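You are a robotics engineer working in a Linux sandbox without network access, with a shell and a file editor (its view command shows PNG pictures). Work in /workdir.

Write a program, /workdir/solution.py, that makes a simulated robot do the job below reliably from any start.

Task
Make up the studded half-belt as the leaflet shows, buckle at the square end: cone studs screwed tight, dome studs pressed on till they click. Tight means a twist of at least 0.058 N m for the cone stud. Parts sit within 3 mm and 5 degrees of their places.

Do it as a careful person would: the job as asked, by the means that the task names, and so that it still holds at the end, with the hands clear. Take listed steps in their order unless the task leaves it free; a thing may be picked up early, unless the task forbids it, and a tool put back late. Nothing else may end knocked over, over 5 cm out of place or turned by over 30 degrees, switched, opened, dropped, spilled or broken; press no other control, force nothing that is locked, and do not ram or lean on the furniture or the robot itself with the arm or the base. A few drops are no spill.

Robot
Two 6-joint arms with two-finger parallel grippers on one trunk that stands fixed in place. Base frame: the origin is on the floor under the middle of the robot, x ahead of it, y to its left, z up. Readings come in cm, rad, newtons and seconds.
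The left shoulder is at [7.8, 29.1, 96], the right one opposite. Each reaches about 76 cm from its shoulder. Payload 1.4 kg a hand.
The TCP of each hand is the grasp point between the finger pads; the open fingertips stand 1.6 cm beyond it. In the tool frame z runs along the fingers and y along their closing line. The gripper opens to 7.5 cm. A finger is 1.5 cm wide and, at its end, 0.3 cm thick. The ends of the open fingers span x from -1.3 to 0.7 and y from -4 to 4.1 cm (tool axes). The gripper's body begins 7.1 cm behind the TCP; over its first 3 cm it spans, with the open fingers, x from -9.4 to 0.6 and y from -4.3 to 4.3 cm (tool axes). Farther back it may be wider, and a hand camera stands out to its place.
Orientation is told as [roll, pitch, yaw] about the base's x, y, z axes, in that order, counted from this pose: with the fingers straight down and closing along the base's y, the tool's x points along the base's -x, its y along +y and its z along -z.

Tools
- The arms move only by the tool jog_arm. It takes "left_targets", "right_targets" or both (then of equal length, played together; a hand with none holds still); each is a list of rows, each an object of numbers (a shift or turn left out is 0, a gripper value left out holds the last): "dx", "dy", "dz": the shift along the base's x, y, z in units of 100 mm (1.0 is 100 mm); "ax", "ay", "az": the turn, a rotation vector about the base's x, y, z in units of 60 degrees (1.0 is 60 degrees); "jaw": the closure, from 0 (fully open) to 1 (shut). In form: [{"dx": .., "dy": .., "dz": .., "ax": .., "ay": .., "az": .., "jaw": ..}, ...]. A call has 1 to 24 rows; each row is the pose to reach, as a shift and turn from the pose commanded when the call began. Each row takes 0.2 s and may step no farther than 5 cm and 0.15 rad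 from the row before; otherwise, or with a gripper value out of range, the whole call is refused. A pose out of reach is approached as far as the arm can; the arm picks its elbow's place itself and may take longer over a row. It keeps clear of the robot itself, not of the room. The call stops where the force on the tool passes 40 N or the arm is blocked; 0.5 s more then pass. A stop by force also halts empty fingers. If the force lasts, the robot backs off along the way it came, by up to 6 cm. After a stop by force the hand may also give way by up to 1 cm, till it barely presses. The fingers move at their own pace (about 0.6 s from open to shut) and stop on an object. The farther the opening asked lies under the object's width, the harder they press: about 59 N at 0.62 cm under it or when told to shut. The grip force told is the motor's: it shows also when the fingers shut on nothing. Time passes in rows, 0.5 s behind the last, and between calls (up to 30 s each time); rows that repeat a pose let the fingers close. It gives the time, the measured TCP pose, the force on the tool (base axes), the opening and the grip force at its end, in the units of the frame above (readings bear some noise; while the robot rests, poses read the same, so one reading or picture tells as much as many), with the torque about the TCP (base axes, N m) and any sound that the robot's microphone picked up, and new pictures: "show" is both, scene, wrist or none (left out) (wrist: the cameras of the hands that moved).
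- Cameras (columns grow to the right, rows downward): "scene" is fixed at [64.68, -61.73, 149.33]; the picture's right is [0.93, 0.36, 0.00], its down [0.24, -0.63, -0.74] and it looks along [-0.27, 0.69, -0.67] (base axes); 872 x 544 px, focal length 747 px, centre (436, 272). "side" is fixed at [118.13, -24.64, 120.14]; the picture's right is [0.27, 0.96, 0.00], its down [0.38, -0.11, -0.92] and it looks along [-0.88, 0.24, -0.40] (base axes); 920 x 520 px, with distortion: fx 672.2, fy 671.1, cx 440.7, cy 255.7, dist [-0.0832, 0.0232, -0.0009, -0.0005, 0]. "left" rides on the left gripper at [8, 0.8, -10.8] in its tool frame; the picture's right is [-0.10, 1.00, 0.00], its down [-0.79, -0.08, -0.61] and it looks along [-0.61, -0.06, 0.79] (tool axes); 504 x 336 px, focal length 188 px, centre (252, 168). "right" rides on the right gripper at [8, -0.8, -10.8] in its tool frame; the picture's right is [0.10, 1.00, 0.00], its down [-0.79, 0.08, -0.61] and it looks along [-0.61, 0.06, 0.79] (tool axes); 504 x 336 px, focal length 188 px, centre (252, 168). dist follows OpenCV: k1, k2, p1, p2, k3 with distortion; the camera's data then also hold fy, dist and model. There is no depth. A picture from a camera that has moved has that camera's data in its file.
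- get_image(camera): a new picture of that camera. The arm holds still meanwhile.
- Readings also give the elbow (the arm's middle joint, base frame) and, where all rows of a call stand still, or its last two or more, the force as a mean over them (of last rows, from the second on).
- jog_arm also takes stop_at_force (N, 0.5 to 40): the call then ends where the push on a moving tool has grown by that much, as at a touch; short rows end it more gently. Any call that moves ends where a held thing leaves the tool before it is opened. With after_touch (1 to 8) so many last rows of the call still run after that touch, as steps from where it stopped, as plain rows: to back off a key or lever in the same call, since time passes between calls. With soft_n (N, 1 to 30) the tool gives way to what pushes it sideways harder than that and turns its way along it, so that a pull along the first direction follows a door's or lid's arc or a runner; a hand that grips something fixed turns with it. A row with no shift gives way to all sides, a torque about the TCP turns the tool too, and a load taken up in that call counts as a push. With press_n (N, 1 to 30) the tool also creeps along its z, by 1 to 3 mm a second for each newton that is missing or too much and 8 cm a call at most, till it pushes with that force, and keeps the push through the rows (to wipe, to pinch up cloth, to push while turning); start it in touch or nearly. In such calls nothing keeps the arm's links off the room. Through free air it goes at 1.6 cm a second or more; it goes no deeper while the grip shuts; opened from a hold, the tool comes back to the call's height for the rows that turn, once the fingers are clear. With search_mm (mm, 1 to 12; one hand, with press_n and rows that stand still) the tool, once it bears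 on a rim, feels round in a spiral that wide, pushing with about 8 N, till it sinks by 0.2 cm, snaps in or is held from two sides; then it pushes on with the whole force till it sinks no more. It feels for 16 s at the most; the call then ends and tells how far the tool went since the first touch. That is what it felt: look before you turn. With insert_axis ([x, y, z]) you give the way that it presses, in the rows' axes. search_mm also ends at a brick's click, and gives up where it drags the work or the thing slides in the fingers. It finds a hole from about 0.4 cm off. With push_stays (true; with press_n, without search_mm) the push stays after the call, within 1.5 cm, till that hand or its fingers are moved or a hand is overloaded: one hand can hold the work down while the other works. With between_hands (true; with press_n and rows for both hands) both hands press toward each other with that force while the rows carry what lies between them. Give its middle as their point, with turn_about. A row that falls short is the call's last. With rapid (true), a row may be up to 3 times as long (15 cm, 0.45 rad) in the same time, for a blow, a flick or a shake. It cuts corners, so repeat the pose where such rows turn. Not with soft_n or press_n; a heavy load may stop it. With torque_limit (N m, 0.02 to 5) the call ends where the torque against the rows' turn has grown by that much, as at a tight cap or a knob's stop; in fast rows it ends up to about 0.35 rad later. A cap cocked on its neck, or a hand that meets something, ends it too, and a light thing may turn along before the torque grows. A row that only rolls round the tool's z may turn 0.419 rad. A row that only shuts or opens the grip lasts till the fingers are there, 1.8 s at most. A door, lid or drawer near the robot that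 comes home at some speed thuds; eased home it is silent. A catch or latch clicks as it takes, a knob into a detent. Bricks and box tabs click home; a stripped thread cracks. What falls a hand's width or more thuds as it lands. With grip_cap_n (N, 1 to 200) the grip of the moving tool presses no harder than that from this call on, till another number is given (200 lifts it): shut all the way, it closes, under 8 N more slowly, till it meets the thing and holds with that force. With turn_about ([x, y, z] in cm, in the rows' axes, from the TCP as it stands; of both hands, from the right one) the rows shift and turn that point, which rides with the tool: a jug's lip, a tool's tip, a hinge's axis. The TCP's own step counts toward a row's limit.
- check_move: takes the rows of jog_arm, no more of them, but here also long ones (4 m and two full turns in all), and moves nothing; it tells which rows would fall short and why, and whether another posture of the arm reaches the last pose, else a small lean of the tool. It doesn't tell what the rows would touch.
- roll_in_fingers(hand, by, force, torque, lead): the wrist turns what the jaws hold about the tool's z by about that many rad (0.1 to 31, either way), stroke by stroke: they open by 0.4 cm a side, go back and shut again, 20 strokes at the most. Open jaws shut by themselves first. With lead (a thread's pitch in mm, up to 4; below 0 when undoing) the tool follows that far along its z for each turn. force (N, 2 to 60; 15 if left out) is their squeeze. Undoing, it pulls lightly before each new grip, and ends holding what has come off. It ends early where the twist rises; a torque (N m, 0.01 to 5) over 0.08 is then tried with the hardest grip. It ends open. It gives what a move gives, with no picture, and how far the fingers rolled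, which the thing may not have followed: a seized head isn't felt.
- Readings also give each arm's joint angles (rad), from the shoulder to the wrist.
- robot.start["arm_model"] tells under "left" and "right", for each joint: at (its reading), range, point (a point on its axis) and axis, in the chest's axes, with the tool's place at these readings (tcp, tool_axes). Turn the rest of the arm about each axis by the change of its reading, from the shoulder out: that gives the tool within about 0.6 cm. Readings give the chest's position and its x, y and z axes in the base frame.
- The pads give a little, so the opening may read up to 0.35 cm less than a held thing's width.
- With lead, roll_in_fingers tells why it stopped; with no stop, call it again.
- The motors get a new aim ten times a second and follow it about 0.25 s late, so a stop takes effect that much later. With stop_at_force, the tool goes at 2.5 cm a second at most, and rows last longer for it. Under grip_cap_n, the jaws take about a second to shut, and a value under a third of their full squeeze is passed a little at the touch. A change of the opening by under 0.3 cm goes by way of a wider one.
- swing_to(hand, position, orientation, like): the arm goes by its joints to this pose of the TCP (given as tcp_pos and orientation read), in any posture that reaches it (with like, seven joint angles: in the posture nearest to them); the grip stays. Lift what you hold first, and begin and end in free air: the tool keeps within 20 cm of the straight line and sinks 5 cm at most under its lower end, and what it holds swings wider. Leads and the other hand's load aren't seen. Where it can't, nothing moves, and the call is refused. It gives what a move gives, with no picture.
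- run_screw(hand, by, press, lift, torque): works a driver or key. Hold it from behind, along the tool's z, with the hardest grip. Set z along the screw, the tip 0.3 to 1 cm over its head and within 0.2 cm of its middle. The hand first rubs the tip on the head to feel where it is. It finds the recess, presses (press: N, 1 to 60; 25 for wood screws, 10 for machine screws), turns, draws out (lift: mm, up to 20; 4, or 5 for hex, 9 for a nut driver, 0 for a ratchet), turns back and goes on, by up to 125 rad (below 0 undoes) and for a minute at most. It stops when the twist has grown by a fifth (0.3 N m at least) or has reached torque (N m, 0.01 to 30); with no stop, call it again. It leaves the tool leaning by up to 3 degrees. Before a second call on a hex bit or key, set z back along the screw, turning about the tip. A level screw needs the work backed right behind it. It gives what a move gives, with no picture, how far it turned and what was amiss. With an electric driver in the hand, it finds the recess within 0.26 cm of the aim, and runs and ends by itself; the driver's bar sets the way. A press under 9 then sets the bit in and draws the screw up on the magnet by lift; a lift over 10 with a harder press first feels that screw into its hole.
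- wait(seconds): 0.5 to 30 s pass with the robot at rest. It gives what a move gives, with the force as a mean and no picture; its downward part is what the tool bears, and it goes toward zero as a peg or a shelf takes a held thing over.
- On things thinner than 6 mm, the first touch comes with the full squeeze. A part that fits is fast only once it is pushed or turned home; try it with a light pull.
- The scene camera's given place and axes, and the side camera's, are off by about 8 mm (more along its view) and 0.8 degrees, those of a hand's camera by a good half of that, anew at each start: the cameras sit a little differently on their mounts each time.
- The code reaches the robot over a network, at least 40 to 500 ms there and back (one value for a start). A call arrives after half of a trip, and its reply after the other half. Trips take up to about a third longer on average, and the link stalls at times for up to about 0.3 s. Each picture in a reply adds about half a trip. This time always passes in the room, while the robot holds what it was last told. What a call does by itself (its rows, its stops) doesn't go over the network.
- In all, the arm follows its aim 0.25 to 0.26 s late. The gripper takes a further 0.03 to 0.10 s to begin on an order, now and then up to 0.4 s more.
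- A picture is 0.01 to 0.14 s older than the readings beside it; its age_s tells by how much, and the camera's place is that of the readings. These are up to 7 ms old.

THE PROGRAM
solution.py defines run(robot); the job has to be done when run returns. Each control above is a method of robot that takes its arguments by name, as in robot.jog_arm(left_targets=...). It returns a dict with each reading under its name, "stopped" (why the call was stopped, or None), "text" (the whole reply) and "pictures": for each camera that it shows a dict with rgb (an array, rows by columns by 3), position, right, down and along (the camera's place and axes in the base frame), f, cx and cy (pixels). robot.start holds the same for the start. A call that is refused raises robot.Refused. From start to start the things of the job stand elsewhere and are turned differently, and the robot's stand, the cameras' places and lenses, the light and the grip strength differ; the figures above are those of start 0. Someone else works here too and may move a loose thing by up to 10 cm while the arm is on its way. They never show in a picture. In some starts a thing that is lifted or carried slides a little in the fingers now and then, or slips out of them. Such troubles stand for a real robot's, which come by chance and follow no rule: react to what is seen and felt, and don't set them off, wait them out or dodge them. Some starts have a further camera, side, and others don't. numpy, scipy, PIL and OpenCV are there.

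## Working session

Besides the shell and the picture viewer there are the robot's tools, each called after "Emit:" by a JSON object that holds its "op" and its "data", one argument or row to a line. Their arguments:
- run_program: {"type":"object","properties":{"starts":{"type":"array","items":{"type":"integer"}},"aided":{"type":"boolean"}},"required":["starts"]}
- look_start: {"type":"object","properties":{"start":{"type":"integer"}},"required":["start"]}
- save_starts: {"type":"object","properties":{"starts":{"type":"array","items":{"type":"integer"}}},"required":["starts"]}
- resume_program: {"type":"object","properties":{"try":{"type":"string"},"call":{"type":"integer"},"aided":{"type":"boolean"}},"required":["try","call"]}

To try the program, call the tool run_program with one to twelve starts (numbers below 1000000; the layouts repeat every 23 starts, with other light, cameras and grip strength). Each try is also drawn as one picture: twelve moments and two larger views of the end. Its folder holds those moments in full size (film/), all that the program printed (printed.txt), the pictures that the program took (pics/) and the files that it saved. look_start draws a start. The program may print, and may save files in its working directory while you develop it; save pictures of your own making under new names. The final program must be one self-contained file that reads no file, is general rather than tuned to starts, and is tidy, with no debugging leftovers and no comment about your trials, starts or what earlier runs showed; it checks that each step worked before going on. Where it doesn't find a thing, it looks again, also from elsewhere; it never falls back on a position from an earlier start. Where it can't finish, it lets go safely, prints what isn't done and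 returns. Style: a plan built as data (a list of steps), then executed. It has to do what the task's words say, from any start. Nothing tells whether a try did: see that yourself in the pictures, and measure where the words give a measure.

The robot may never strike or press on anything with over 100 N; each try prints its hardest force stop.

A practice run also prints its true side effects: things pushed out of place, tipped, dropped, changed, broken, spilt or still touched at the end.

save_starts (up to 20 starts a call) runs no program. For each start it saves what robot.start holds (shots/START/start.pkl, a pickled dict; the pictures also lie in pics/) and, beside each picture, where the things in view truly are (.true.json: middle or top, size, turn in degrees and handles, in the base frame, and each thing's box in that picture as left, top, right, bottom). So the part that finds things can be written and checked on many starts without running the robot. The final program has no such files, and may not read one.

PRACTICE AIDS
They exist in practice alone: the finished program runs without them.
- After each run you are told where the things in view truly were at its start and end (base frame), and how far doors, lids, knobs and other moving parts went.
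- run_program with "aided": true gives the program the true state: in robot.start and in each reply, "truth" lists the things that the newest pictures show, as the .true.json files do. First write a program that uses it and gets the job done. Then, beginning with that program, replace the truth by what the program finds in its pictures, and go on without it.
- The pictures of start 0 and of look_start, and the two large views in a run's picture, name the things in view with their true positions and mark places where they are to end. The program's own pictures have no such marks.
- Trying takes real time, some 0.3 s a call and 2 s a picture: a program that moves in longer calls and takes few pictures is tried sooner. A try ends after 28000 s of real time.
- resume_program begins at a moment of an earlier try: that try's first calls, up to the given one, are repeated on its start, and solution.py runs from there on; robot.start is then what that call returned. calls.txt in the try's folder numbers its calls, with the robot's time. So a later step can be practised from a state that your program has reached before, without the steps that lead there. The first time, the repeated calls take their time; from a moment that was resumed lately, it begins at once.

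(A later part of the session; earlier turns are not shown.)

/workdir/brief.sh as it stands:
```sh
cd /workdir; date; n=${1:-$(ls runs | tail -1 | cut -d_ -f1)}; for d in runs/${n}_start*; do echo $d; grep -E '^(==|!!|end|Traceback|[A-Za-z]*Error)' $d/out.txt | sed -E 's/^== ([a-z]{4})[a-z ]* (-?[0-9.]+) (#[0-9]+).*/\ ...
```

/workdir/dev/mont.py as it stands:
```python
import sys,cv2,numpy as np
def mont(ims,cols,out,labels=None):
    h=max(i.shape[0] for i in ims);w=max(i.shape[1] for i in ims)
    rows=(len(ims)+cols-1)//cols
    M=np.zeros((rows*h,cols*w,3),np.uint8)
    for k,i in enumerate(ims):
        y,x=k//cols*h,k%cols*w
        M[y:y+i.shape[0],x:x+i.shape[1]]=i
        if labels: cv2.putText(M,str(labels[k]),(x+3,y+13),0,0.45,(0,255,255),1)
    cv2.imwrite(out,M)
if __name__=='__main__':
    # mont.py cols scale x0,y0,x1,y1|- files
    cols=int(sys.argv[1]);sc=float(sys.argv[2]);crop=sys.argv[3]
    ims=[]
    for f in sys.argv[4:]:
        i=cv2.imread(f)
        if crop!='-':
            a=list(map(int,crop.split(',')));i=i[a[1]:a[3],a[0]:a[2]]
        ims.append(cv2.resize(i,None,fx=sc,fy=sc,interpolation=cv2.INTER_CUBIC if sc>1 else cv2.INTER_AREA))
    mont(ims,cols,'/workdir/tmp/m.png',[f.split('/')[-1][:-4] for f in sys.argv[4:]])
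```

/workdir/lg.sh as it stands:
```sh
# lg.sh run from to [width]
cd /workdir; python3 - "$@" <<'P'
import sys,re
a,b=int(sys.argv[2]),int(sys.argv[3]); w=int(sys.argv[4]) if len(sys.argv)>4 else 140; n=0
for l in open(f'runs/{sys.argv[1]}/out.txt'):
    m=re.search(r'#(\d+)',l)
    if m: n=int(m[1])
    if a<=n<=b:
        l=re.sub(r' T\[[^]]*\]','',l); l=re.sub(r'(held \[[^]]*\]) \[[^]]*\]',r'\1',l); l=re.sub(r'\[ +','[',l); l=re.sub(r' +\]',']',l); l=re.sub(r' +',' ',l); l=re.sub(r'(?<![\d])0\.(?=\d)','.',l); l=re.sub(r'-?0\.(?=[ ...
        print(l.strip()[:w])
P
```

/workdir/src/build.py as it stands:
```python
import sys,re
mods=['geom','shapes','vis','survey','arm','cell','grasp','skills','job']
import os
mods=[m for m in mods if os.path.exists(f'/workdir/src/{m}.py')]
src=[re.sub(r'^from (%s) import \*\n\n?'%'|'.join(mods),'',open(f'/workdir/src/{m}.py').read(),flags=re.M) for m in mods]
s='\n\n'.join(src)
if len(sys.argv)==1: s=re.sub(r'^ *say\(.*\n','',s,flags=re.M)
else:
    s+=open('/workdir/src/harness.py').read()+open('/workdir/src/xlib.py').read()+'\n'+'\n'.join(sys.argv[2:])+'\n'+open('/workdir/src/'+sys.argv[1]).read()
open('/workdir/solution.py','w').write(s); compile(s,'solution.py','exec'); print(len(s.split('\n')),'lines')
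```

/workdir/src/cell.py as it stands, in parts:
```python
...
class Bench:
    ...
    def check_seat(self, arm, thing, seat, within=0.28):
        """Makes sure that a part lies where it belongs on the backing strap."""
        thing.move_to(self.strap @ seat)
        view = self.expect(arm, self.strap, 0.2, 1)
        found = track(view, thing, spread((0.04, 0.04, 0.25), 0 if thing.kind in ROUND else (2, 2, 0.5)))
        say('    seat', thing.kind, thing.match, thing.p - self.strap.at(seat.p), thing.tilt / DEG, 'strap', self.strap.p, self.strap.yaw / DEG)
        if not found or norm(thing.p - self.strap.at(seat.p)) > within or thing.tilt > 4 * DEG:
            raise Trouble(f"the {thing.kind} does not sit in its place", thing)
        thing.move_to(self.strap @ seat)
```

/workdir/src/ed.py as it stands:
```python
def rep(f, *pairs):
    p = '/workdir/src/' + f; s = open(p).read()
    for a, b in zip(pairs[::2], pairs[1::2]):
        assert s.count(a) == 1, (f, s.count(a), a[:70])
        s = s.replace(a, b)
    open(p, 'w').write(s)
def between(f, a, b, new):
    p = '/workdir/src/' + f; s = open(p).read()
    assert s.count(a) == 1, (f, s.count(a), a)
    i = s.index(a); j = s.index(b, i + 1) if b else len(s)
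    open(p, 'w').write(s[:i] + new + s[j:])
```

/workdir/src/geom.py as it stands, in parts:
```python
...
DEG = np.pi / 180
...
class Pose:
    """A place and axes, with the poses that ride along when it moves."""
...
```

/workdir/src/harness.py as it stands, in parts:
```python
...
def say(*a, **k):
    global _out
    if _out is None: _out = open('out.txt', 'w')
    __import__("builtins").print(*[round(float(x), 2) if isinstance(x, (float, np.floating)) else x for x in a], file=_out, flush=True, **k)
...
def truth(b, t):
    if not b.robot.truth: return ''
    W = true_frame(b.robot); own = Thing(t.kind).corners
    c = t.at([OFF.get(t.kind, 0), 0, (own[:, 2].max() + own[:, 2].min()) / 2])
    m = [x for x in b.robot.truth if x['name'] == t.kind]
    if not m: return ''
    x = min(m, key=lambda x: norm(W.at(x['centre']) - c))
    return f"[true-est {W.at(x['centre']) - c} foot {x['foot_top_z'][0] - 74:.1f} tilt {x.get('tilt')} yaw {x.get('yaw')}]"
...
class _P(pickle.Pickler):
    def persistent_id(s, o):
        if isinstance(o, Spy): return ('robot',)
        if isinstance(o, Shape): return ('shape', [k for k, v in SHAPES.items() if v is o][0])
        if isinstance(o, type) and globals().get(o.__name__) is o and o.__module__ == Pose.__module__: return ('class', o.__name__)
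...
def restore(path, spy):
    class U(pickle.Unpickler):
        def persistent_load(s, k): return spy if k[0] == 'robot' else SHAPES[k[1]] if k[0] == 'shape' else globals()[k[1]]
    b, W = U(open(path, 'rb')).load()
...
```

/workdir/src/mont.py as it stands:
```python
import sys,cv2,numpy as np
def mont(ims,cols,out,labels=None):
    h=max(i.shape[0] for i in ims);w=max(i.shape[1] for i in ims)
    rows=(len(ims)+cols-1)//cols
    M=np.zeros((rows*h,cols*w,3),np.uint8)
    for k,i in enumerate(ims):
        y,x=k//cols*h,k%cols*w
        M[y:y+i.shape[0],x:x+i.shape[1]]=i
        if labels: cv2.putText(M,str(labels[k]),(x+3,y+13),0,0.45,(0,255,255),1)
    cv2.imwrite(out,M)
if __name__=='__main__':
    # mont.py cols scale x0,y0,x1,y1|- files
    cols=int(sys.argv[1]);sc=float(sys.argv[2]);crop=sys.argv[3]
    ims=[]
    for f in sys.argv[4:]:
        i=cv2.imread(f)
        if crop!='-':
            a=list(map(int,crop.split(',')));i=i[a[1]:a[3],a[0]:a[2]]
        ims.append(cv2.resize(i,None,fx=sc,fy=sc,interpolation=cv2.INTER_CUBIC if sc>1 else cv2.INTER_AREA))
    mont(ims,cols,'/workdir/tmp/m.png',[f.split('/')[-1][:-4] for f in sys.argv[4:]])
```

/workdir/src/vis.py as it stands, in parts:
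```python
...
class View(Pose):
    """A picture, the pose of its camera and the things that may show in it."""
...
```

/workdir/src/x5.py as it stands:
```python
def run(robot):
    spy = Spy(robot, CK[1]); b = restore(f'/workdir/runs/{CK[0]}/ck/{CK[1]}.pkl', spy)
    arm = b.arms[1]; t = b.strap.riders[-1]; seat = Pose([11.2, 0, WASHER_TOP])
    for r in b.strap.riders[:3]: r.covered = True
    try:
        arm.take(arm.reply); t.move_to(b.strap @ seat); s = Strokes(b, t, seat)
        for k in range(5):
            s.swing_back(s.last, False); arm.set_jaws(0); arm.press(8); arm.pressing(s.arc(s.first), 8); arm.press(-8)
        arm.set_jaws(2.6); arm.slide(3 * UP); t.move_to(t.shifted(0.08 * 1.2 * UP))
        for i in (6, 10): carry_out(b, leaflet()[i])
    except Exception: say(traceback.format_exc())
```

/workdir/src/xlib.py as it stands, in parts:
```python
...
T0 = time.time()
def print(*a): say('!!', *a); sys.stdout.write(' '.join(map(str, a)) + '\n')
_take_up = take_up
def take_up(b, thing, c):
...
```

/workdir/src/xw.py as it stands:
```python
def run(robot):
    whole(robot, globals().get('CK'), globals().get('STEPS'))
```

Emit:
{"op": "resume_program", "data": {
  "try": "024_start6",
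  "call": 245,
  "aided": true
}}

```text
start 6: the program ran to its end; ended at 657 s after 27 calls; force stops 1, the hardest at 66 N; side effects: none; picture: runs/028_start6/film.png
truly, at the start (base frame, cm): buckle tab middle [28.5, 9.5, 75.5], turned -25.0 degrees; ring tab middle [56.5, -16.8, 75.5], turned 140.0 degrees; filler strip middle [72.7, 0.8, 75.5], turned -57.0 degrees; face strap middle [52.7, 20.7, 75.4], turned -45.0 degrees; rosette washer middle [48.1, -0.9, 75.3], turned -47.0 degrees; rosette washer middle [52.0, -5.0, 75.3], turned -47.0 degrees; cone stud middle [36.1, 3.5, 75.0], turned -51.0 degrees; cone stud middle [41.5, 2.0, 75.0], turned -37.0 degrees; cone stud middle [38.3, -4.7, 75.0], turned 61.0 degrees; cone stud middle [46.2, -12.5, 75.0], turned 15.0 degrees; dome stud middle [44.8, 3.3, 74.6], turned 152.0 degrees; dome stud middle [43.9, -4.1, 74.6], turned -51.0 degrees; dome stud middle [41.6, -8.3, 74.6], turned -50.0 degrees; strap rest middle [28.6, 9.4, 74.6], turned -25.0 degrees; brown box lid flap middle [21.8, 34.1, 74.1], turned to 0.0 degrees (shut 90.0, open 0.0); backing strap middle [52.7, 6.0, 75.6], turned -45.0 degrees
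truly, at the end (base frame, cm): buckle tab middle [45.6, 14.0, 75.1], turned -45.0 degrees; ring tab middle [60.6, -1.2, 75.1], turned 134.0 degrees; filler strip middle [53.3, 6.3, 75.1], turned -45.0 degrees; face strap middle [53.3, 6.3, 75.6], turned -45.0 degrees; rosette washer middle [45.5, 14.2, 75.9], turned -16.0 degrees; rosette washer middle [61.2, -1.7, 75.9], turned -70.0 degrees; cone stud middle [36.1, 3.5, 75.0], turned -51.0 degrees; cone stud middle [41.5, 2.0, 75.0], turned -37.0 degrees; cone stud middle [61.2, -1.7, 77.1], turned -22.0 degrees; dome stud middle [44.8, 3.3, 74.6], turned 152.0 degrees; dome stud middle [43.9, -4.1, 74.6], turned -51.0 degrees; dome stud middle [41.6, -8.3, 74.6], turned -50.0 degrees; strap rest middle [56.5, -16.7, 74.6], turned -40.0 degrees; washer rest middle [50.1, -3.0, 74.6], turned -47.0 degrees; backing strap middle [53.0, 6.6, 75.6], turned -45.0 degrees; strap rest middle [72.7, 0.8, 74.6], turned -57.0 degrees
truly, parts that move: brown box lid flap turns from 90 (shut) to 0 (open) degrees: 0 at the start, 0 to 0 on the way, 0 at the end; brown box left lid wing turns from 90 (shut) to 0 (open) degrees: 0 at the start, 0 to 0 on the way, 0 at the end; brown box lid turns from 90 (shut) to 0 (open) degrees: 0 at the start, 0 to 0 on the way, 0 at the end
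```

```bash
cd /workdir; sh lg.sh $(ls runs | tail -1) 0 999 150
```

```text
strokes left 80.0 pitch 46.0
#248 l [.08 .14 .12] .3 M.87
#250 l [.02 -.03 .03] .1 M.89
#254 right hand out of reach, approached as far as the arm can: row 13 (row 13: the arm would meet the other arm; s
#260 right hand out of reach, approached as far as the arm can: row 1 (row 1: the arm would meet the other arm; sho
#266 right hand out of reach, approached as far as the arm can: row 1 (row 1: the arm would meet the other arm; sho
#272 stopped in row 8 (right hand): the force on the tool passed its limit at 66 N (the readings are from after the
Traceback (most recent call last):
File "solution.py", line 1721, in run
s.swing_back(s.last, False); arm.set_jaws(0); arm.press(8); arm.pressing(s.arc(s.first), 8); arm.press(-8)
~~~~~~~~~~~~^^^^^^^^^^^^^^^^^^^
File "solution.py", line 885, in pressing
return self.jog(path[1:] + (self.command - path[0]), **options)
~~~~~~~~^^^^^^^^^^^^^^^^^^^^^^^^^^^^^^^^^^^^^^^^^^^^^^^^
File "solution.py", line 847, in jog
raise Trouble(reply["stopped"])
<run_path>.Trouble: stopped in row 8 (right hand): the force on the tool passed its limit at 66 N (the readings are from after the stop); the commande
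```

```bash
cd /workdir/src; sed -i 's/s = Strokes(b, t, seat)/s = Strokes(b, t, seat); arm = s.arm/' x5.py; python build.py x5.py "CK=('024_start6',245)"
```

```text
1725 lines
```

Emit:
{"op": "resume_program", "data": {
  "try": "024_start6",
  "call": 245,
  "aided": true
}}

```text
start 6: the program ran to its end; ended at 774 s after 77 calls; force stops 0; side effects: none; picture: runs/029_start6/film.png
truly, at the start (base frame, cm): buckle tab middle [28.5, 9.5, 75.5], turned -25.0 degrees; ring tab middle [56.5, -16.8, 75.5], turned 140.0 degrees; filler strip middle [72.7, 0.8, 75.5], turned -57.0 degrees; face strap middle [52.7, 20.7, 75.4], turned -45.0 degrees; rosette washer middle [48.1, -0.9, 75.3], turned -47.0 degrees; rosette washer middle [52.0, -5.0, 75.3], turned -47.0 degrees; cone stud middle [36.1, 3.5, 75.0], turned -51.0 degrees; cone stud middle [41.5, 2.0, 75.0], turned -37.0 degrees; cone stud middle [38.3, -4.7, 75.0], turned 61.0 degrees; cone stud middle [46.2, -12.5, 75.0], turned 15.0 degrees; dome stud middle [44.8, 3.3, 74.6], turned 152.0 degrees; dome stud middle [43.9, -4.1, 74.6], turned -51.0 degrees; dome stud middle [41.6, -8.3, 74.6], turned -50.0 degrees; strap rest middle [28.6, 9.4, 74.6], turned -25.0 degrees; brown box lid flap middle [21.8, 34.1, 74.1], turned to 0.0 degrees (shut 90.0, open 0.0); backing strap middle [52.7, 6.0, 75.6], turned -45.0 degrees
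truly, at the end (base frame, cm): buckle tab middle [45.5, 14.0, 75.1], turned -45.0 degrees; ring tab middle [60.5, -1.3, 75.1], turned 134.0 degrees; filler strip middle [53.1, 6.2, 75.1], turned -46.0 degrees; face strap middle [53.2, 6.2, 75.6], turned -46.0 degrees; rosette washer middle [45.4, 14.2, 75.9], turned -16.0 degrees; rosette washer middle [61.1, -1.9, 75.9], turned -71.0 degrees; cone stud middle [36.1, 3.5, 75.0], turned -51.0 degrees; cone stud middle [41.5, 2.0, 75.0], turned -37.0 degrees; cone stud middle [38.3, -4.7, 75.0], turned 61.0 degrees; cone stud middle [61.0, -1.8, 77.1], turned -4.0 degrees; dome stud middle [55.6, 3.7, 76.4], turned 152.0 degrees; dome stud middle [43.9, -4.1, 74.6], turned -51.0 degrees; dome stud middle [41.6, -8.3, 74.6], turned -50.0 degrees; backing strap middle [52.9, 6.5, 75.6], turned -46.0 degrees; washer rest middle [50.1, -3.0, 74.6], turned -47.0 degrees; strap rest middle [52.7, 20.7, 74.6], turned -45.0 degrees
truly, parts that move: brown box lid flap turns from 90 (shut) to 0 (open) degrees: 0 at the start, 0 to 0 on the way, 0 at the end; brown box left lid wing turns from 90 (shut) to 0 (open) degrees: 0 at the start, 0 to 0 on the way, 0 at the end; brown box lid turns from 90 (shut) to 0 (open) degrees: 0 at the start, 0 to 0 on the way, 0 at the end
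```

```bash
cd /workdir; sh lg.sh $(ls runs | tail -1) 0 999 130
```

```text
strokes left 80.0 pitch 46.0
#248 l [.1 .15 .15] .2 M.89
#250 l [.01 -.06 -.02] .1 M.89
== cone stud 11.2 #277 t=675.9 real=127
strokes left 80.0 pitch 46.0
#278 l [-.01 .06 0] .1 M.89
#281 l [.05 -.02 0] .1 M.90
back [.21 -.02 .07] fwd [.37 -.01 .21] .98 1.23 690.5
#284 l [.06 -.12 .04] .2 M.76
back [-.04 -.06 .01] fwd [.15 -.09 .1] .76 1.23 696.2
back [.01 -.06 -.11] fwd [.19 .14 .19] .53 1.26 701.2
#288 l [.02 -.09 -.04] .1 M.80
twist .11 False .15 .09 #292 F[-10.4 4.7 4.9] w1.26 g58.6
#294 l [-.02 .01 -.05] .1 M.81
#298 stopped in row 18 (left hand): the torque grew by the amount asked; the commanded pose is now the measured one
twist .11 True 18.98 -.05 #298 F[5.5 -2. 2.5] w1.26 g58.4
#300 stopped in row 3 (left hand): the torque grew by the amount asked; the commanded pose is now the measured one
twist .08 True 22.03 -.04 #300 F[4.7 -1.6 2.2] w1.26 g59.5
#302 l [.04 -.15 -.11] .1 M.91
seat cone stud .79 [0 -.01 -.01] .0 strap [-.22 .45 0] -.69
== dome stud 3.4 #302 t=739.0 real=232
take Grip left cost .2 pitch 22 roll 0 at [0 0 .63] from [-4.08 -7.42 0] to [3.18 .41 2.88] spare 12.2 3.1
#303 l [0 .11 .08] .1 M.86
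#305 l [.03 0 0] .2 M.83
got #307 F[1.8 -1.4 -2.] w1.46 g22.9
#308 l [.04 0 .06] .2 M.92 held [0 0 0] m=.90 [[-.1 -.05 .04] foot 3.6 tilt 0 yaw 152.0]
#312 l [-.03 .05 -.03] .1 M.91 held [0 0 0] m=.79 [[-.1 -.03 -.02] foot 2.5 tilt 0 yaw 152.0]
#317 l [.01 -.02 .08] .1 M.91 held [0 0 0] m=.47 [[-.08 -.01 .02] foot 1.9 tilt 0 yaw 152.0]
sunk .39 ahead .19 [.04 -.03 .15] [.04 -.03 .15] #317 F[-6.3 4.5 3.] w1.46 g22.8
#318 heard: snap
#322 l [0 -.09 -.21] .1 M.91
seat dome stud .84 [0 -.01 .04] .0 strap [-.16 .5 0] -.64
```

```bash
cd /workdir/src; python - <<'P'
from ed import *
rep('cell.py',"self.strap.yaw / DEG)\n","self.strap.yaw / DEG, truth(self, thing))\n")
rep('harness.py',"        if isinstance(o, Spy): return","        if isinstance(o, View) and o.size[0] > 600: return ('view', dict(f=o.f, cx=o.centre[0] + .5, cy=o.centre[1] + .5, rgb=o.rgb.astype(np.uint8)), o.p, o.R)\n        if isinstance(o, Spy): return",
"return spy if k[0] == 'robot' else","return spy if k[0] == 'robot' else View(k[1], Pose(*k[2:])) if k[0] == 'view' else")
rep('xlib.py',"say('!!', *a); sys.stdout.write(' '.join(map(str, a)) + '\\n')","say('!!', *a)")
P
python build.py xw.py
```

```text
1717 lines
```

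Emit:
{"op": "run_program", "data": {
  "starts": [23,26,28,37,41,44,30,36],
  "aided": true
}}

```text
start 23: the program ran to its end; ended at 921 s after 384 calls; force stops 4, the hardest at 40 N; side effects: none; picture: runs/030_start23/film.png
truly, at the start (base frame, cm): buckle tab middle [27.2, 14.7, 75.5], turned -55.0 degrees; ring tab middle [54.1, -11.8, 75.5], turned 133.0 degrees; filler strip middle [65.1, 10.1, 75.5], turned -54.0 degrees; face strap middle [48.0, 25.5, 75.4], turned -46.0 degrees; rosette washer middle [41.2, 5.9, 75.3], turned -41.0 degrees; rosette washer middle [45.5, 2.2, 75.3], turned -41.0 degrees; cone stud middle [34.4, 2.9, 75.0], turned 23.0 degrees; cone stud middle [30.2, 2.1, 75.0], turned -144.0 degrees; cone stud middle [47.4, -5.5, 75.0], turned -79.0 degrees; cone stud middle [39.3, -6.1, 75.0], turned 105.0 degrees; dome stud middle [34.6, 8.2, 74.6], turned 74.0 degrees; dome stud middle [36.3, -2.3, 74.6], turned 8.0 degrees; dome stud middle [40.7, -1.0, 74.6], turned -172.0 degrees; strap rest middle [27.3, 14.5, 74.6], turned -55.0 degrees; washer rest middle [43.3, 4.1, 74.6], turned -41.0 degrees; strap rest middle [54.0, -11.8, 74.6], turned -47.0 degrees
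truly, at the end (base frame, cm): buckle tab middle [41.0, 17.9, 75.1], turned -47.0 degrees; ring tab middle [55.7, 2.3, 75.1], turned 133.0 degrees; filler strip middle [48.5, 9.9, 75.1], turned -47.0 degrees; face strap middle [48.6, 9.9, 75.6], turned -47.0 degrees; rosette washer middle [41.0, 18.1, 75.9], turned -9.0 degrees; rosette washer middle [56.2, 1.7, 75.9], turned 46.0 degrees; cone stud middle [34.4, 2.9, 75.0], turned 23.0 degrees; cone stud middle [43.8, 15.0, 76.8], turned -130.0 degrees; cone stud middle [56.2, 1.7, 77.1], turned -75.0 degrees; cone stud middle [53.4, 4.8, 76.8], turned 112.0 degrees; dome stud middle [34.6, 8.2, 74.6], turned 74.0 degrees; dome stud middle [36.3, -2.3, 74.6], turned 8.0 degrees; dome stud middle [40.7, -1.0, 74.6], turned -172.0 degrees; brown box lid flap middle [18.2, 37.6, 74.1], turned to 0.0 degrees (shut 90.0, open 0.0); brown box left lid wing middle [19.8, 50.6, 74.1], turned to 0.0 degrees (shut 90.0, open 0.0); brown box lid middle [12.3, 43.5, 74.1], turned to 0.0 degrees (shut 90.0, open 0.0)
truly, parts that move: brown box lid flap turns from 90 (shut) to 0 (open) degrees: 0 at the start, 0 to 0 on the way, 0 at the end; brown box left lid wing turns from 90 (shut) to 0 (open) degrees: 0 at the start, 0 to 0 on the way, 0 at the end; brown box lid turns from 90 (shut) to 0 (open) degrees: 0 at the start, 0 to 0 on the way, 0 at the end

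start 26: the program ran to its end; ended at 1334 s after 540 calls; force stops 1, the hardest at 40 N; side effects: none; picture: runs/030_start26/film.png
truly, at the start (base frame, cm): buckle tab middle [36.9, 17.9, 75.5], turned -91.0 degrees; ring tab middle [41.2, -22.5, 75.5], turned 90.0 degrees; filler strip middle [64.5, -15.9, 75.5], turned -87.0 degrees; face strap middle [62.9, 10.6, 75.4], turned -93.0 degrees; rosette washer middle [43.5, -2.9, 75.3], turned -97.0 degrees; rosette washer middle [42.9, -8.5, 75.3], turned -97.0 degrees; cone stud middle [37.6, 4.1, 75.0], turned -137.0 degrees; cone stud middle [33.9, -12.2, 75.0], turned 58.0 degrees; cone stud middle [35.5, -15.6, 75.0], turned -58.0 degrees; cone stud middle [34.1, 1.6, 75.0], turned 23.0 degrees; dome stud middle [41.7, 6.3, 74.6], turned 159.0 degrees; dome stud middle [38.6, -6.2, 74.6], turned -92.0 degrees; dome stud middle [42.3, -14.3, 74.6], turned -112.0 degrees; washer rest middle [43.2, -5.7, 74.6], turned -97.0 degrees; strap rest middle [41.2, -22.4, 74.6], turned -90.0 degrees; strap rest middle [36.9, 17.8, 74.6], turned -91.0 degrees
truly, at the end (base frame, cm): buckle tab middle [49.5, 6.2, 75.1], turned -98.0 degrees; ring tab middle [46.4, -15.0, 75.1], turned 81.0 degrees; filler strip middle [47.9, -4.7, 75.1], turned -98.0 degrees; face strap middle [48.0, -4.6, 75.6], turned -98.0 degrees; rosette washer middle [49.6, 6.4, 75.9], turned -42.0 degrees; rosette washer middle [46.3, -15.8, 75.9], turned -162.0 degrees; cone stud middle [49.0, 2.3, 76.8], turned -170.0 degrees; cone stud middle [46.9, -11.6, 76.8], turned 32.0 degrees; cone stud middle [46.3, -15.7, 77.1], turned -97.0 degrees; cone stud middle [49.6, 6.4, 77.1], turned 26.0 degrees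; dome stud middle [48.5, -1.3, 76.4], turned 150.0 degrees; dome stud middle [48.0, -4.6, 76.4], turned -101.0 degrees; dome stud middle [47.5, -8.0, 76.4], turned -90.0 degrees; brown box right lid wing middle [39.2, 46.8, 74.1], turned to 0.0 degrees (shut 90.0, open 0.0); brown box right back ear middle [38.2, 55.9, 74.1], turned to 0.0 degrees (shut 90.0, open 0.0); brown box lid flap middle [49.5, 38.7, 74.1], turned to 0.0 degrees (shut 90.0, open 0.0)
truly, parts that move: brown box right lid wing turns from 90 (shut) to 0 (open) degrees: 0 at the start, 0 to 0 on the way, 0 at the end; brown box right back ear turns from 90 (shut) to 0 (open) degrees: 0 at the start, 0 to 0 on the way, 0 at the end; brown box lid flap turns from 90 (shut) to 0 (open) degrees: 0 at the start, 0 to 0 on the way, 0 at the end

start 28: the program ran to its end; ended at 1063 s after 496 calls; force stops 0; side effects: none; picture: runs/030_start28/film.png
truly, at the start (base frame, cm): buckle tab middle [34.8, 14.2, 75.5], turned -96.0 degrees; ring tab middle [40.7, -22.4, 75.5], turned 96.0 degrees; filler strip middle [65.9, -21.7, 75.5], turned -75.0 degrees; face strap middle [62.3, 9.2, 75.4], turned -96.0 degrees; rosette washer middle [43.2, -0.7, 75.3], turned -90.0 degrees; rosette washer middle [43.2, -6.3, 75.3], turned -90.0 degrees; cone stud middle [36.5, -0.1, 75.0], turned -96.0 degrees; cone stud middle [32.4, 4.2, 75.0], turned 3.0 degrees; cone stud middle [35.4, -3.5, 75.0], turned -76.0 degrees; cone stud middle [34.2, -17.3, 75.0], turned 6.0 degrees; dome stud middle [43.0, 8.4, 74.6], turned 14.0 degrees; dome stud middle [37.7, 4.2, 74.6], turned 31.0 degrees; dome stud middle [43.5, -12.1, 74.6], turned -38.0 degrees; strap rest middle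 [34.8, 14.0, 74.6], turned -96.0 degrees; strap rest middle [40.7, -22.3, 74.6], turned -84.0 degrees; washer rest middle [43.2, -3.5, 74.6], turned -90.0 degrees
truly, at the end (base frame, cm): buckle tab middle [51.7, 7.0, 75.1], turned -91.0 degrees; ring tab middle [51.2, -14.4, 75.1], turned 89.0 degrees; filler strip middle [51.4, -4.0, 75.1], turned -91.0 degrees; face strap middle [51.4, -4.0, 75.6], turned -91.0 degrees; rosette washer middle [51.7, 7.3, 75.9], turned -14.0 degrees; rosette washer middle [51.2, -15.2, 75.9], turned -169.0 degrees; cone stud middle [36.5, -0.1, 75.0], turned -96.0 degrees; cone stud middle [51.6, 3.0, 76.8], turned 5.0 degrees; cone stud middle [51.3, -11.0, 76.8], turned -109.0 degrees; cone stud middle [51.2, -15.2, 77.1], turned -26.0 degrees; dome stud middle [43.0, 8.4, 74.6], turned 14.0 degrees; dome stud middle [37.7, 4.2, 74.6], turned 31.0 degrees; dome stud middle [43.5, -12.1, 74.6], turned -38.0 degrees; brown box right lid wing middle [39.2, 46.8, 74.1], turned to 0.0 degrees (shut 90.0, open 0.0); brown box right back ear middle [38.2, 55.9, 74.1], turned to 0.0 degrees (shut 90.0, open 0.0); brown box lid flap middle [49.5, 38.7, 74.1], turned to 0.0 degrees (shut 90.0, open 0.0)
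truly, parts that move: brown box right lid wing turns from 90 (shut) to 0 (open) degrees: 0 at the start, 0 to 0 on the way, 0 at the end; brown box right back ear turns from 90 (shut) to 0 (open) degrees: 0 at the start, 0 to 0 on the way, 0 at the end; brown box lid flap turns from 90 (shut) to 0 (open) degrees: 0 at the start, 0 to 0 on the way, 0 at the end; brown box left lid wing turns from 90 (shut) to 0 (open) degrees: 0 at the start, 0 to 0 on the way, 0 at the end; brown box left back ear turns from 90 (shut) to 0 (open) degrees: 0 at the start, 0 to 0 on the way, 0 at the end

start 37: the program ran to its end; ended at 1213 s after 565 calls; force stops 0; side effects: none; picture: runs/030_start37/film.png
truly, at the start (base frame, cm): buckle tab middle [28.8, 8.4, 75.5], turned -40.0 degrees; ring tab middle [57.6, -20.8, 75.5], turned 129.0 degrees; filler strip middle [70.0, -1.8, 75.5], turned -45.0 degrees; face strap middle [55.5, 13.2, 75.4], turned -44.0 degrees; rosette washer middle [37.5, -0.9, 75.3], turned -26.0 degrees; rosette washer middle [42.5, -3.3, 75.3], turned -26.0 degrees; cone stud middle [31.9, -3.3, 75.0], turned 108.0 degrees; cone stud middle [46.1, -10.0, 75.0], turned 0.0 degrees; cone stud middle [44.3, -18.8, 75.0], turned -16.0 degrees; cone stud middle [52.4, -29.1, 75.0], turned 115.0 degrees; dome stud middle [35.4, -6.0, 74.6], turned 61.0 degrees; dome stud middle [38.5, -9.6, 74.6], turned 84.0 degrees; dome stud middle [49.3, -12.4, 74.6], turned -150.0 degrees; strap rest middle [29.0, 8.3, 74.6], turned -40.0 degrees; washer rest middle [40.0, -2.1, 74.6], turned -26.0 degrees; brown box lid flap middle [21.8, 27.0, 74.1], turned to 0.0 degrees (shut 90.0, open 0.0)
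truly, at the end (base frame, cm): buckle tab middle [45.0, 8.5, 75.1], turned -45.0 degrees; ring tab middle [60.3, -6.5, 75.1], turned 136.0 degrees; filler strip middle [52.9, 0.8, 75.1], turned -44.0 degrees; face strap middle [52.9, 0.8, 75.6], turned -44.0 degrees; rosette washer middle [61.0, -7.0, 75.9], turned 104.0 degrees; rosette washer middle [44.9, 8.6, 75.9], turned -23.0 degrees; cone stud middle [47.9, 5.7, 76.8], turned 110.0 degrees; cone stud middle [60.9, -7.1, 77.1], turned -23.0 degrees; cone stud middle [57.9, -4.1, 76.8], turned -10.0 degrees; cone stud middle [44.9, 8.6, 77.1], turned 140.0 degrees; dome stud middle [50.5, 3.1, 76.4], turned 77.0 degrees; dome stud middle [52.9, 0.8, 76.4], turned 85.0 degrees; dome stud middle [55.4, -1.6, 76.4], turned -149.0 degrees; brown box left lid wing middle [23.4, 40.0, 74.1], turned to 0.0 degrees (shut 90.0, open 0.0); brown box left back ear middle [17.6, 47.2, 74.1], turned to 0.0 degrees (shut 90.0, open 0.0); brown box lid middle [15.9, 32.9, 74.1], turned to 0.0 degrees (shut 90.0, open 0.0)
truly, parts that move: brown box lid flap turns from 90 (shut) to 0 (open) degrees: 0 at the start, 0 to 0 on the way, 0 at the end; brown box left lid wing turns from 90 (shut) to 0 (open) degrees: 0 at the start, 0 to 0 on the way, 0 at the end; brown box left back ear turns from 90 (shut) to 0 (open) degrees: 0 at the start, 0 to 0 on the way, 0 at the end; brown box lid turns from 90 (shut) to 0 (open) degrees: 0 at the start, 0 to 0 on the way, 0 at the end

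start 41: the program ran to its end; ended at 1249 s after 542 calls; force stops 0; side effects: none; picture: runs/030_start41/film.png
truly, at the start (base frame, cm): buckle tab middle [35.4, -0.2, 75.5], turned -71.0 degrees; ring tab middle [60.6, -24.1, 75.5], turned 135.0 degrees; filler strip middle [76.0, -6.9, 75.5], turned -48.0 degrees; face strap middle [57.6, 9.8, 75.4], turned -50.0 degrees; rosette washer middle [48.8, -9.3, 75.3], turned -40.0 degrees; rosette washer middle [53.1, -12.9, 75.3], turned -40.0 degrees; cone stud middle [37.9, -10.9, 75.0], turned -75.0 degrees; cone stud middle [41.1, -15.4, 75.0], turned -105.0 degrees; cone stud middle [44.6, -19.7, 75.0], turned 95.0 degrees; cone stud middle [55.0, -32.0, 75.0], turned -131.0 degrees; dome stud middle [42.2, -9.8, 74.6], turned -85.0 degrees; dome stud middle [46.2, -16.3, 74.6], turned -54.0 degrees; dome stud middle [50.4, -18.0, 74.6], turned -15.0 degrees; strap rest middle [35.4, -0.4, 74.6], turned -71.0 degrees; brown box lid flap middle [25.3, 23.5, 74.1], turned to 0.0 degrees (shut 90.0, open 0.0); brown box right lid wing middle [12.3, 21.9, 74.1], turned to 0.0 degrees (shut 90.0, open 0.0)
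truly, at the end (base frame, cm): buckle tab middle [47.3, 4.3, 75.1], turned -45.0 degrees; ring tab middle [62.5, -10.9, 75.1], turned 135.0 degrees; filler strip middle [55.2, -3.6, 75.1], turned -45.0 degrees; face strap middle [55.2, -3.5, 75.6], turned -45.0 degrees; rosette washer middle [47.2, 4.4, 75.9], turned 29.0 degrees; rosette washer middle [63.1, -11.4, 75.9], turned 92.0 degrees; cone stud middle [50.2, 1.4, 76.8], turned -59.0 degrees; cone stud middle [47.2, 4.4, 77.1], turned -104.0 degrees; cone stud middle [63.1, -11.5, 77.1], turned 86.0 degrees; cone stud middle [60.1, -8.5, 76.8], turned -126.0 degrees; dome stud middle [55.1, -3.6, 76.4], turned -84.0 degrees; dome stud middle [52.7, -1.1, 76.4], turned -40.0 degrees; dome stud middle [57.5, -6.0, 76.4], turned 0.0 degrees; brown box left lid wing middle [26.9, 36.5, 74.1], turned to 0.0 degrees (shut 90.0, open 0.0); brown box left back ear middle [21.1, 43.6, 74.1], turned to 0.0 degrees (shut 90.0, open 0.0); brown box lid middle [19.4, 29.4, 74.1], turned to 0.0 degrees (shut 90.0, open 0.0)
truly, parts that move: brown box lid flap turns from 90 (shut) to 0 (open) degrees: 0 at the start, 0 to 0 on the way, 0 at the end; brown box right lid wing turns from 90 (shut) to 0 (open) degrees: 0 at the start, 0 to 0 on the way, 0 at the end; brown box left lid wing turns from 90 (shut) to 0 (open) degrees: 0 at the start, 0 to 0 on the way, 0 at the end; brown box left back ear turns from 90 (shut) to 0 (open) degrees: 0 at the start, 0 to 0 on the way, 0 at the end; brown box lid turns from 90 (shut) to 0 (open) degrees: 0 at the start, 0 to 0 on the way, 0 at the end

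start 44: the program ran to its end; ended at 589 s after 290 calls; force stops 0; side effects: none; picture: runs/030_start44/film.png
truly, at the start (base frame, cm): buckle tab middle [34.2, 8.5, 75.5], turned -42.0 degrees; ring tab middle [60.0, -20.1, 75.5], turned 132.0 degrees; filler strip middle [70.6, 3.2, 75.5], turned -44.0 degrees; face strap middle [58.9, 20.8, 75.4], turned -38.0 degrees; rosette washer middle [48.2, -1.4, 75.3], turned -40.0 degrees; rosette washer middle [52.4, -5.1, 75.3], turned -40.0 degrees; cone stud middle [42.6, 2.8, 75.0], turned 166.0 degrees; cone stud middle [40.4, -7.1, 75.0], turned 2.0 degrees; cone stud middle [46.9, -12.7, 75.0], turned -49.0 degrees; cone stud middle [51.9, -14.8, 75.0], turned 164.0 degrees; dome stud middle [39.1, -0.9, 74.6], turned 60.0 degrees; dome stud middle [45.6, -8.4, 74.6], turned 83.0 degrees; dome stud middle [58.2, -10.9, 74.6], turned 135.0 degrees; strap rest middle [34.3, 8.4, 74.6], turned -42.0 degrees; brown box lid flap middle [25.3, 30.5, 74.1], turned to 0.0 degrees (shut 90.0, open 0.0); strap rest middle [58.9, 20.8, 74.6], turned -38.0 degrees
truly, at the end (base frame, cm): buckle tab middle [45.4, 7.9, 75.1], turned -51.0 degrees; ring tab middle [59.0, -8.7, 75.1], turned 129.0 degrees; filler strip middle [52.3, -0.7, 75.1], turned -51.0 degrees; face strap middle [55.6, 0.8, 75.2], turned -49.0 degrees; rosette washer middle [45.2, 8.0, 75.5], turned -47.0 degrees; rosette washer middle [45.2, 8.1, 75.8], turned -30.0 degrees; cone stud middle [42.6, 2.8, 75.0], turned 166.0 degrees; cone stud middle [40.4, -7.1, 75.0], turned 2.0 degrees; cone stud middle [46.9, -12.7, 75.0], turned -49.0 degrees; cone stud middle [51.9, -14.8, 75.0], turned 164.0 degrees; dome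 stud middle [39.1, -0.9, 74.6], turned 60.0 degrees; dome stud middle [45.6, -8.4, 74.6], turned 83.0 degrees; dome stud middle [57.5, -11.3, 74.6], turned 145.0 degrees; brown box left lid wing middle [27.3, 42.8, 74.2], turned to 0.3 degrees (shut 90.0, open 0.0); brown box lid middle [19.6, 35.9, 74.2], turned to 0.0 degrees (shut 90.0, open 0.0); brown box lid flap middle [25.3, 29.9, 74.2], turned to -0.1 degrees (shut 90.0, open 0.0)
truly, parts that move: brown box lid flap turns from 90 (shut) to 0 (open) degrees: 0 at the start, -0.4 to 0.2 on the way, -0.1 at the end; brown box left lid wing turns from 90 (shut) to 0 (open) degrees: 0 at the start, 0 to 0.3 on the way, 0.3 at the end; brown box lid turns from 90 (shut) to 0 (open) degrees: 0 at the start, -0.3 to 0 on the way, 0 at the end; brown box left back ear turns from 90 (shut) to 0 (open) degrees: 0 at the start, 0 to 0 on the way, 0 at the end

start 30: the program ran to its end; ended at 1246 s after 534 calls; force stops 1, the hardest at 40 N; side effects: none; picture: runs/030_start30/film.png
truly, at the start (base frame, cm): buckle tab middle [31.7, 8.3, 75.5], turned -69.0 degrees; ring tab middle [52.9, -11.6, 75.5], turned 137.0 degrees; filler strip middle [72.1, 5.1, 75.5], turned -53.0 degrees; face strap middle [57.5, 19.1, 75.4], turned -44.0 degrees; rosette washer middle [43.2, 3.8, 75.3], turned -48.0 degrees; rosette washer middle [47.0, -0.4, 75.3], turned -48.0 degrees; cone stud middle [36.9, -2.0, 75.0], turned 119.0 degrees; cone stud middle [39.2, -6.7, 75.0], turned -61.0 degrees; cone stud middle [44.0, -9.2, 75.0], turned -166.0 degrees; cone stud middle [51.7, -21.6, 75.0], turned -141.0 degrees; dome stud middle [40.7, 0.0, 74.6], turned -73.0 degrees; dome stud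 middle [43.0, -5.1, 74.6], turned -47.0 degrees; dome stud middle [59.9, -10.3, 74.6], turned -127.0 degrees; strap rest middle [31.8, 8.1, 74.6], turned -69.0 degrees; washer rest middle [45.1, 1.7, 74.6], turned -48.0 degrees; strap rest middle [52.8, -11.6, 74.6], turned -43.0 degrees
truly, at the end (base frame, cm): buckle tab middle [44.4, 16.9, 75.1], turned -41.0 degrees; ring tab middle [60.4, 2.8, 75.1], turned 139.0 degrees; filler strip middle [52.7, 9.7, 75.1], turned -41.0 degrees; face strap middle [52.6, 9.7, 75.6], turned -41.0 degrees; rosette washer middle [44.2, 17.0, 75.9], turned -29.0 degrees; rosette washer middle [61.1, 2.3, 75.9], turned 128.0 degrees; cone stud middle [47.4, 14.3, 76.8], turned 117.0 degrees; cone stud middle [57.9, 5.0, 76.8], turned -70.0 degrees; cone stud middle [61.0, 2.2, 77.1], turned -156.0 degrees; cone stud middle [44.2, 17.1, 77.1], turned -124.0 degrees; dome stud middle [55.2, 7.4, 76.4], turned -54.0 degrees; dome stud middle [52.6, 9.6, 76.4], turned -30.0 degrees; dome stud middle [50.1, 11.9, 76.4], turned -94.0 degrees; brown box lid flap middle [21.8, 34.1, 74.1], turned to 0.0 degrees (shut 90.0, open 0.0); brown box left lid wing middle [23.4, 47.1, 74.1], turned to 0.0 degrees (shut 90.0, open 0.0); brown box lid middle [15.9, 40.0, 74.1], turned to 0.0 degrees (shut 90.0, open 0.0)
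truly, parts that move: brown box lid flap turns from 90 (shut) to 0 (open) degrees: 0 at the start, 0 to 0 on the way, 0 at the end; brown box left lid wing turns from 90 (shut) to 0 (open) degrees: 0 at the start, 0 to 0 on the way, 0 at the end; brown box lid turns from 90 (shut) to 0 (open) degrees: 0 at the start, 0 to 0 on the way, 0 at the end

start 36: the program ran to its end; ended at 141 s after 54 calls; force stops 0; side effects: none; picture: runs/030_start36/film.png
truly, at the start (base frame, cm): buckle tab middle [32.6, 5.3, 75.5], turned -58.0 degrees; ring tab middle [54.9, -22.0, 75.5], turned 140.0 degrees; filler strip middle [74.1, -7.3, 75.5], turned -28.0 degrees; face strap middle [56.2, 12.4, 75.4], turned -51.0 degrees; rosette washer middle [45.5, -6.9, 75.3], turned -37.0 degrees; rosette washer middle [49.9, -10.3, 75.3], turned -37.0 degrees; cone stud middle [25.4, 1.5, 75.0], turned 84.0 degrees; cone stud middle [35.2, -6.1, 75.0], turned 11.0 degrees; cone stud middle [37.7, -12.7, 75.0], turned -90.0 degrees; cone stud middle [51.5, -27.6, 75.0], turned -18.0 degrees; dome stud middle [39.7, -5.5, 74.6], turned -16.0 degrees; dome stud middle [41.4, -10.8, 74.6], turned -20.0 degrees; dome stud middle [49.2, -15.7, 74.6], turned -56.0 degrees; strap rest middle [32.7, 5.2, 74.6], turned -58.0 degrees; brown box lid flap middle [21.8, 27.0, 74.1], turned to 0.0 degrees (shut 90.0, open 0.0); backing strap middle [52.7, -1.0, 75.6], turned -45.0 degrees
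truly, at the end (base frame, cm): buckle tab middle [45.3, 6.4, 75.1], turned -45.0 degrees; ring tab middle [54.9, -22.0, 75.5], turned 140.0 degrees; filler strip middle [75.4, -8.0, 75.5], turned -29.0 degrees; face strap middle [56.2, 12.4, 75.4], turned -51.0 degrees; rosette washer middle [45.5, -6.9, 75.3], turned -37.0 degrees; rosette washer middle [49.9, -10.3, 75.3], turned -37.0 degrees; cone stud middle [25.4, 1.5, 75.0], turned 84.0 degrees; cone stud middle [35.2, -6.1, 75.0], turned 11.0 degrees; cone stud middle [37.7, -12.7, 75.0], turned -90.0 degrees; cone stud middle [51.5, -27.6, 75.0], turned -18.0 degrees; dome stud middle [39.7, -5.5, 74.6], turned -16.0 degrees; dome stud middle [41.4, -10.8, 74.6], turned -20.0 degrees; dome stud middle [49.2, -15.7, 74.6], turned -56.0 degrees; brown box left lid wing middle [23.4, 40.0, 74.1], turned to 0.0 degrees (shut 90.0, open 0.0); brown box left back ear middle [17.6, 47.2, 74.1], turned to 0.0 degrees (shut 90.0, open 0.0); brown box lid middle [15.9, 32.9, 74.1], turned to 0.0 degrees (shut 90.0, open 0.0)
truly, parts that move: brown box lid flap turns from 90 (shut) to 0 (open) degrees: 0 at the start, 0 to 0 on the way, 0 at the end; brown box left lid wing turns from 90 (shut) to 0 (open) degrees: 0 at the start, 0 to 0 on the way, 0 at the end; brown box left back ear turns from 90 (shut) to 0 (open) degrees: 0 at the start, 0 to 0 on the way, 0 at the end; brown box lid turns from 90 (shut) to 0 (open) degrees: 0 at the start, 0 to 0 on the way, 0 at the end
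```

```bash
cd /workdir; sh brief.sh
```

```text
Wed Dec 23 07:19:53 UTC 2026
runs/030_start23
buck#11 fill#65 ring#88 face#108 rose#124 rose#140 cone#156 cone#229 cone#302 cone#368 !! Trouble: the cone stud is not where it should be cone#373 !! Trouble: stopped in row 21 (left hand): the force on the tool passed its limit at 40 N (the readi cone#376 !! Trouble: stopped in row 21 (left hand): the force on the tool passed its limit at 40 N (the readi cone#379 !! Trouble: stopped in row 23 (left hand): the force on the tool passed its limit at 40 N (the readi cone#382 !! Trouble: stopped in row 24 (left hand): the force on the tool passed its limit at 40 N (the readi !! Not done: cone stud, dome stud, dome stud, dome stud end real=1146 
runs/030_start26
buck#11 fill#29 ring#46 face#70 !! Trouble: the backing strap is not where it should be face#90 rose#106 rose#121 cone#140 cone#224 cone#299 !! Trouble: the backing strap is not where it should be cone#353 cone#392 dome#458 !! Trouble: no hand can take the dome stud to its place dome#460 !! Trouble: no hand can take the dome stud to its place dome#461 !! Trouble: no hand can take the dome stud to its place dome#462 !! Trouble: stopped in row 4 (left hand): the force on the tool passed its limit at 40 N (the readin dome#480 dome#501 dome#520 !! The half-belt is made up. end real=1622 
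runs/030_start28
buck#11 !! Trouble: the buckle tab slipped out of the fingers buck#19 fill#42 ring#64 !! Trouble: the ring tab could not be lined up ring#98 face#119 rose#145 rose#162 cone#183 cone#268 cone#354 cone#446 !! Trouble: the hand's camera does not show what it should cone#451 !! Trouble: the hand's camera does not show what it should cone#462 !! Trouble: the hand's camera does not show what it should cone#472 !! Trouble: the hand's camera does not show what it should cone#481 !! Trouble: the fingers did not close on the cone stud !! Not done: cone stud, dome stud, dome stud, dome stud end real=1242 
runs/030_start30
buck#10 fill#31 ring#45 face#65 rose#85 rose#99 cone#117 cone#210 !! Trouble: the hand's camera does not show what it should cone#266 !! Trouble: stopped in row 6 (left hand): the force on the tool passed its limit at 40 N (the readin cone#286 cone#325 cone#400 !! Trouble: the cone stud is not where it should be cone#406 dome#481 dome#499 dome#515 !! The half-belt is made up. end real=1575 
runs/030_start36
buck#11 fill#31 !! Trouble: the fingers did not close on the filler strip fill#51 !! Trouble: no hand can take the filler strip to its place fill#52 !! Trouble: no hand can take the filler strip to its place fill#53 !! Trouble: no hand can take the filler strip to its place fill#54 !! Trouble: no hand can take the filler strip to its place !! Not done: filler strip, ring tab, face strap, rosette washer, rosette washer, cone stud, cone stu end real=140 
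runs/030_start37
buck#11 fill#32 !! Trouble: the filler strip is not where it should be fill#60 ring#83 face#102 rose#126 rose#144 cone#162 cone#254 cone#332 cone#412 dome#500 dome#520 dome#545 !! The half-belt is made up. end real=1516 
runs/030_start41
buck#11 fill#36 ring#77 face#101 rose#122 rose#141 cone#156 cone#244 cone#322 cone#410 !! Trouble: the cone stud is not where it should be cone#415 dome#486 dome#504 dome#522 !! The half-belt is made up. end real=1590 
runs/030_start44
buck#10 fill#36 ring#74 face#95 !! Trouble: the backing strap is not where it should be face#131 !! Trouble: the backing strap is not where it should be face#168 !! Trouble: the backing strap is not where it should be face#196 rose#196 !! Trouble: the rosette washer does not sit in its place rose#231 rose#255 !! Trouble: the fingers did not close on the rosette washer rose#266 !! Trouble: the fingers did not close on the rosette washer rose#276 !! Trouble: the rosette washer is not where it should be rose#281 !! Trouble: the rosette washer is not where it should be rose#288 !! Trouble: the rosette washer is not where it should be !! Not done: rosette washer, cone stud, cone stud, cone stud, cone stud, dome stud, dome stud, dome  end real=564 
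```

```bash
cd /workdir; sh lg.sh 030_start23 368 376 170 | cut -c1-170 | tail -12; echo; sh lg.sh 030_start28 446 462 150; echo; sh lg.sh 030_start41 410 417 150 | tail -8; cd src; python mont.py 3 0.6 - $(ls ../runs/030_start23/v/3[67]*.jpg | tail -1) $(ls ../runs/030_start28/v/4[45]*.jpg | tail -1) $(ls ../runs/030_start41/v/41[1-4]*.jpg | tail -1)
```

```text
#368 l [.06 -.08 -.05] .1 M.90
seat cone stud 1.0 [0 -.01 .03] .0 strap [-1.13 -.17 0] -1.77 [[.06 .02 .04] foot 1.7 tilt 0 yaw -130.0]
== cone stud -11.2 #368 t=860.1 real=1108
take Grip left cost 7.2 pitch 50 roll 0 at [0 0 .75] from [8.68 23.98 0] to [-12.33 .18 3.17] spare 1.5 4.2
#369 l [-.16 .04 .25] .8 M.88
!! Trouble: the cone stud is not where it should be
== cone stud -11.2 #373 t=None real=1118
take Grip left cost 8.3 pitch 50 roll 0 at [0 0 .75] from [8.7 24.53 0] to [-12.34 .19 3.17] spare 1.3 4.2
#374 stopped in row 21 (left hand): the force on the tool passed its limit at 40 N (the readings are from after the
!! Trouble: stopped in row 21 (left hand): the force on the tool passed its limit at 40 N (the readings are from after the stop); the commanded pose is now the measured o
== cone stud -11.2 #376 t=None real=1124
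take Grip left cost 8.3 pitch 50 roll 0 at [0 0 .75] from [8.71 24.53 0] to [-12.35 .2 3.17] spare 1.3 4.2

#446 l [.1 -.08 -.12] .2 M.78
seat cone stud .88 [-.01 0 -.01] .0 strap [.42 .04 0] -1.11 [[.09 -.07 .08] foot 1.7 tilt 0 yaw 5.0]
== cone stud -11.2 #446 t=959.0 real=1175
take Grip left cost 3.0 pitch 46 roll 0 at [0 0 .75] from [-42.01 20.82 0] to [-10.78 .25 3.17] spare 1.8 11.0
!! Trouble: the hand's camera does not show what it should
== cone stud -11.2 #451 t=None real=1184
take Grip left cost 3.0 pitch 46 roll 0 at [0 0 .75] from [-42.01 20.82 0] to [-10.73 .13 3.17] spare 1.8 10.8
#453 l [.22 .05 -.01] .2 M.57
!! Trouble: the hand's camera does not show what it should
== cone stud -11.2 #462 t=None real=1198
take Grip left cost 2.9 pitch 46 roll 0 at [0 0 .75] from [-42.5 20.76 0] to [-10.72 .12 3.17] spare 1.8 10.8

seat cone stud 1.0 [-.01 -.01 -.01] .0 strap [-1.64 -.29 0] .97 [[-.04 .03 .08] foot 1.7 tilt 0 yaw -59.0]
== cone stud -11.2 #410 t=959.9 real=1297
take Grip left cost .0 pitch 10 roll 0 at [0 0 .75] from [-41.97 20.53 0] to [-12.84 -.47 3.17] spare 10.5 5.1
#411 l [.17 .06 .26] .4 M.92
!! Trouble: the cone stud is not where it should be
== cone stud -11.2 #415 t=None real=1304
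take Grip right cost .1 pitch 18 roll 0 at [0 0 .75] from [-3.32 -18.32 0] to [-12.8 -.44 3.17] spare 10.2 3.5
#417 r [.09 -.06 .11] .2 M.90
```

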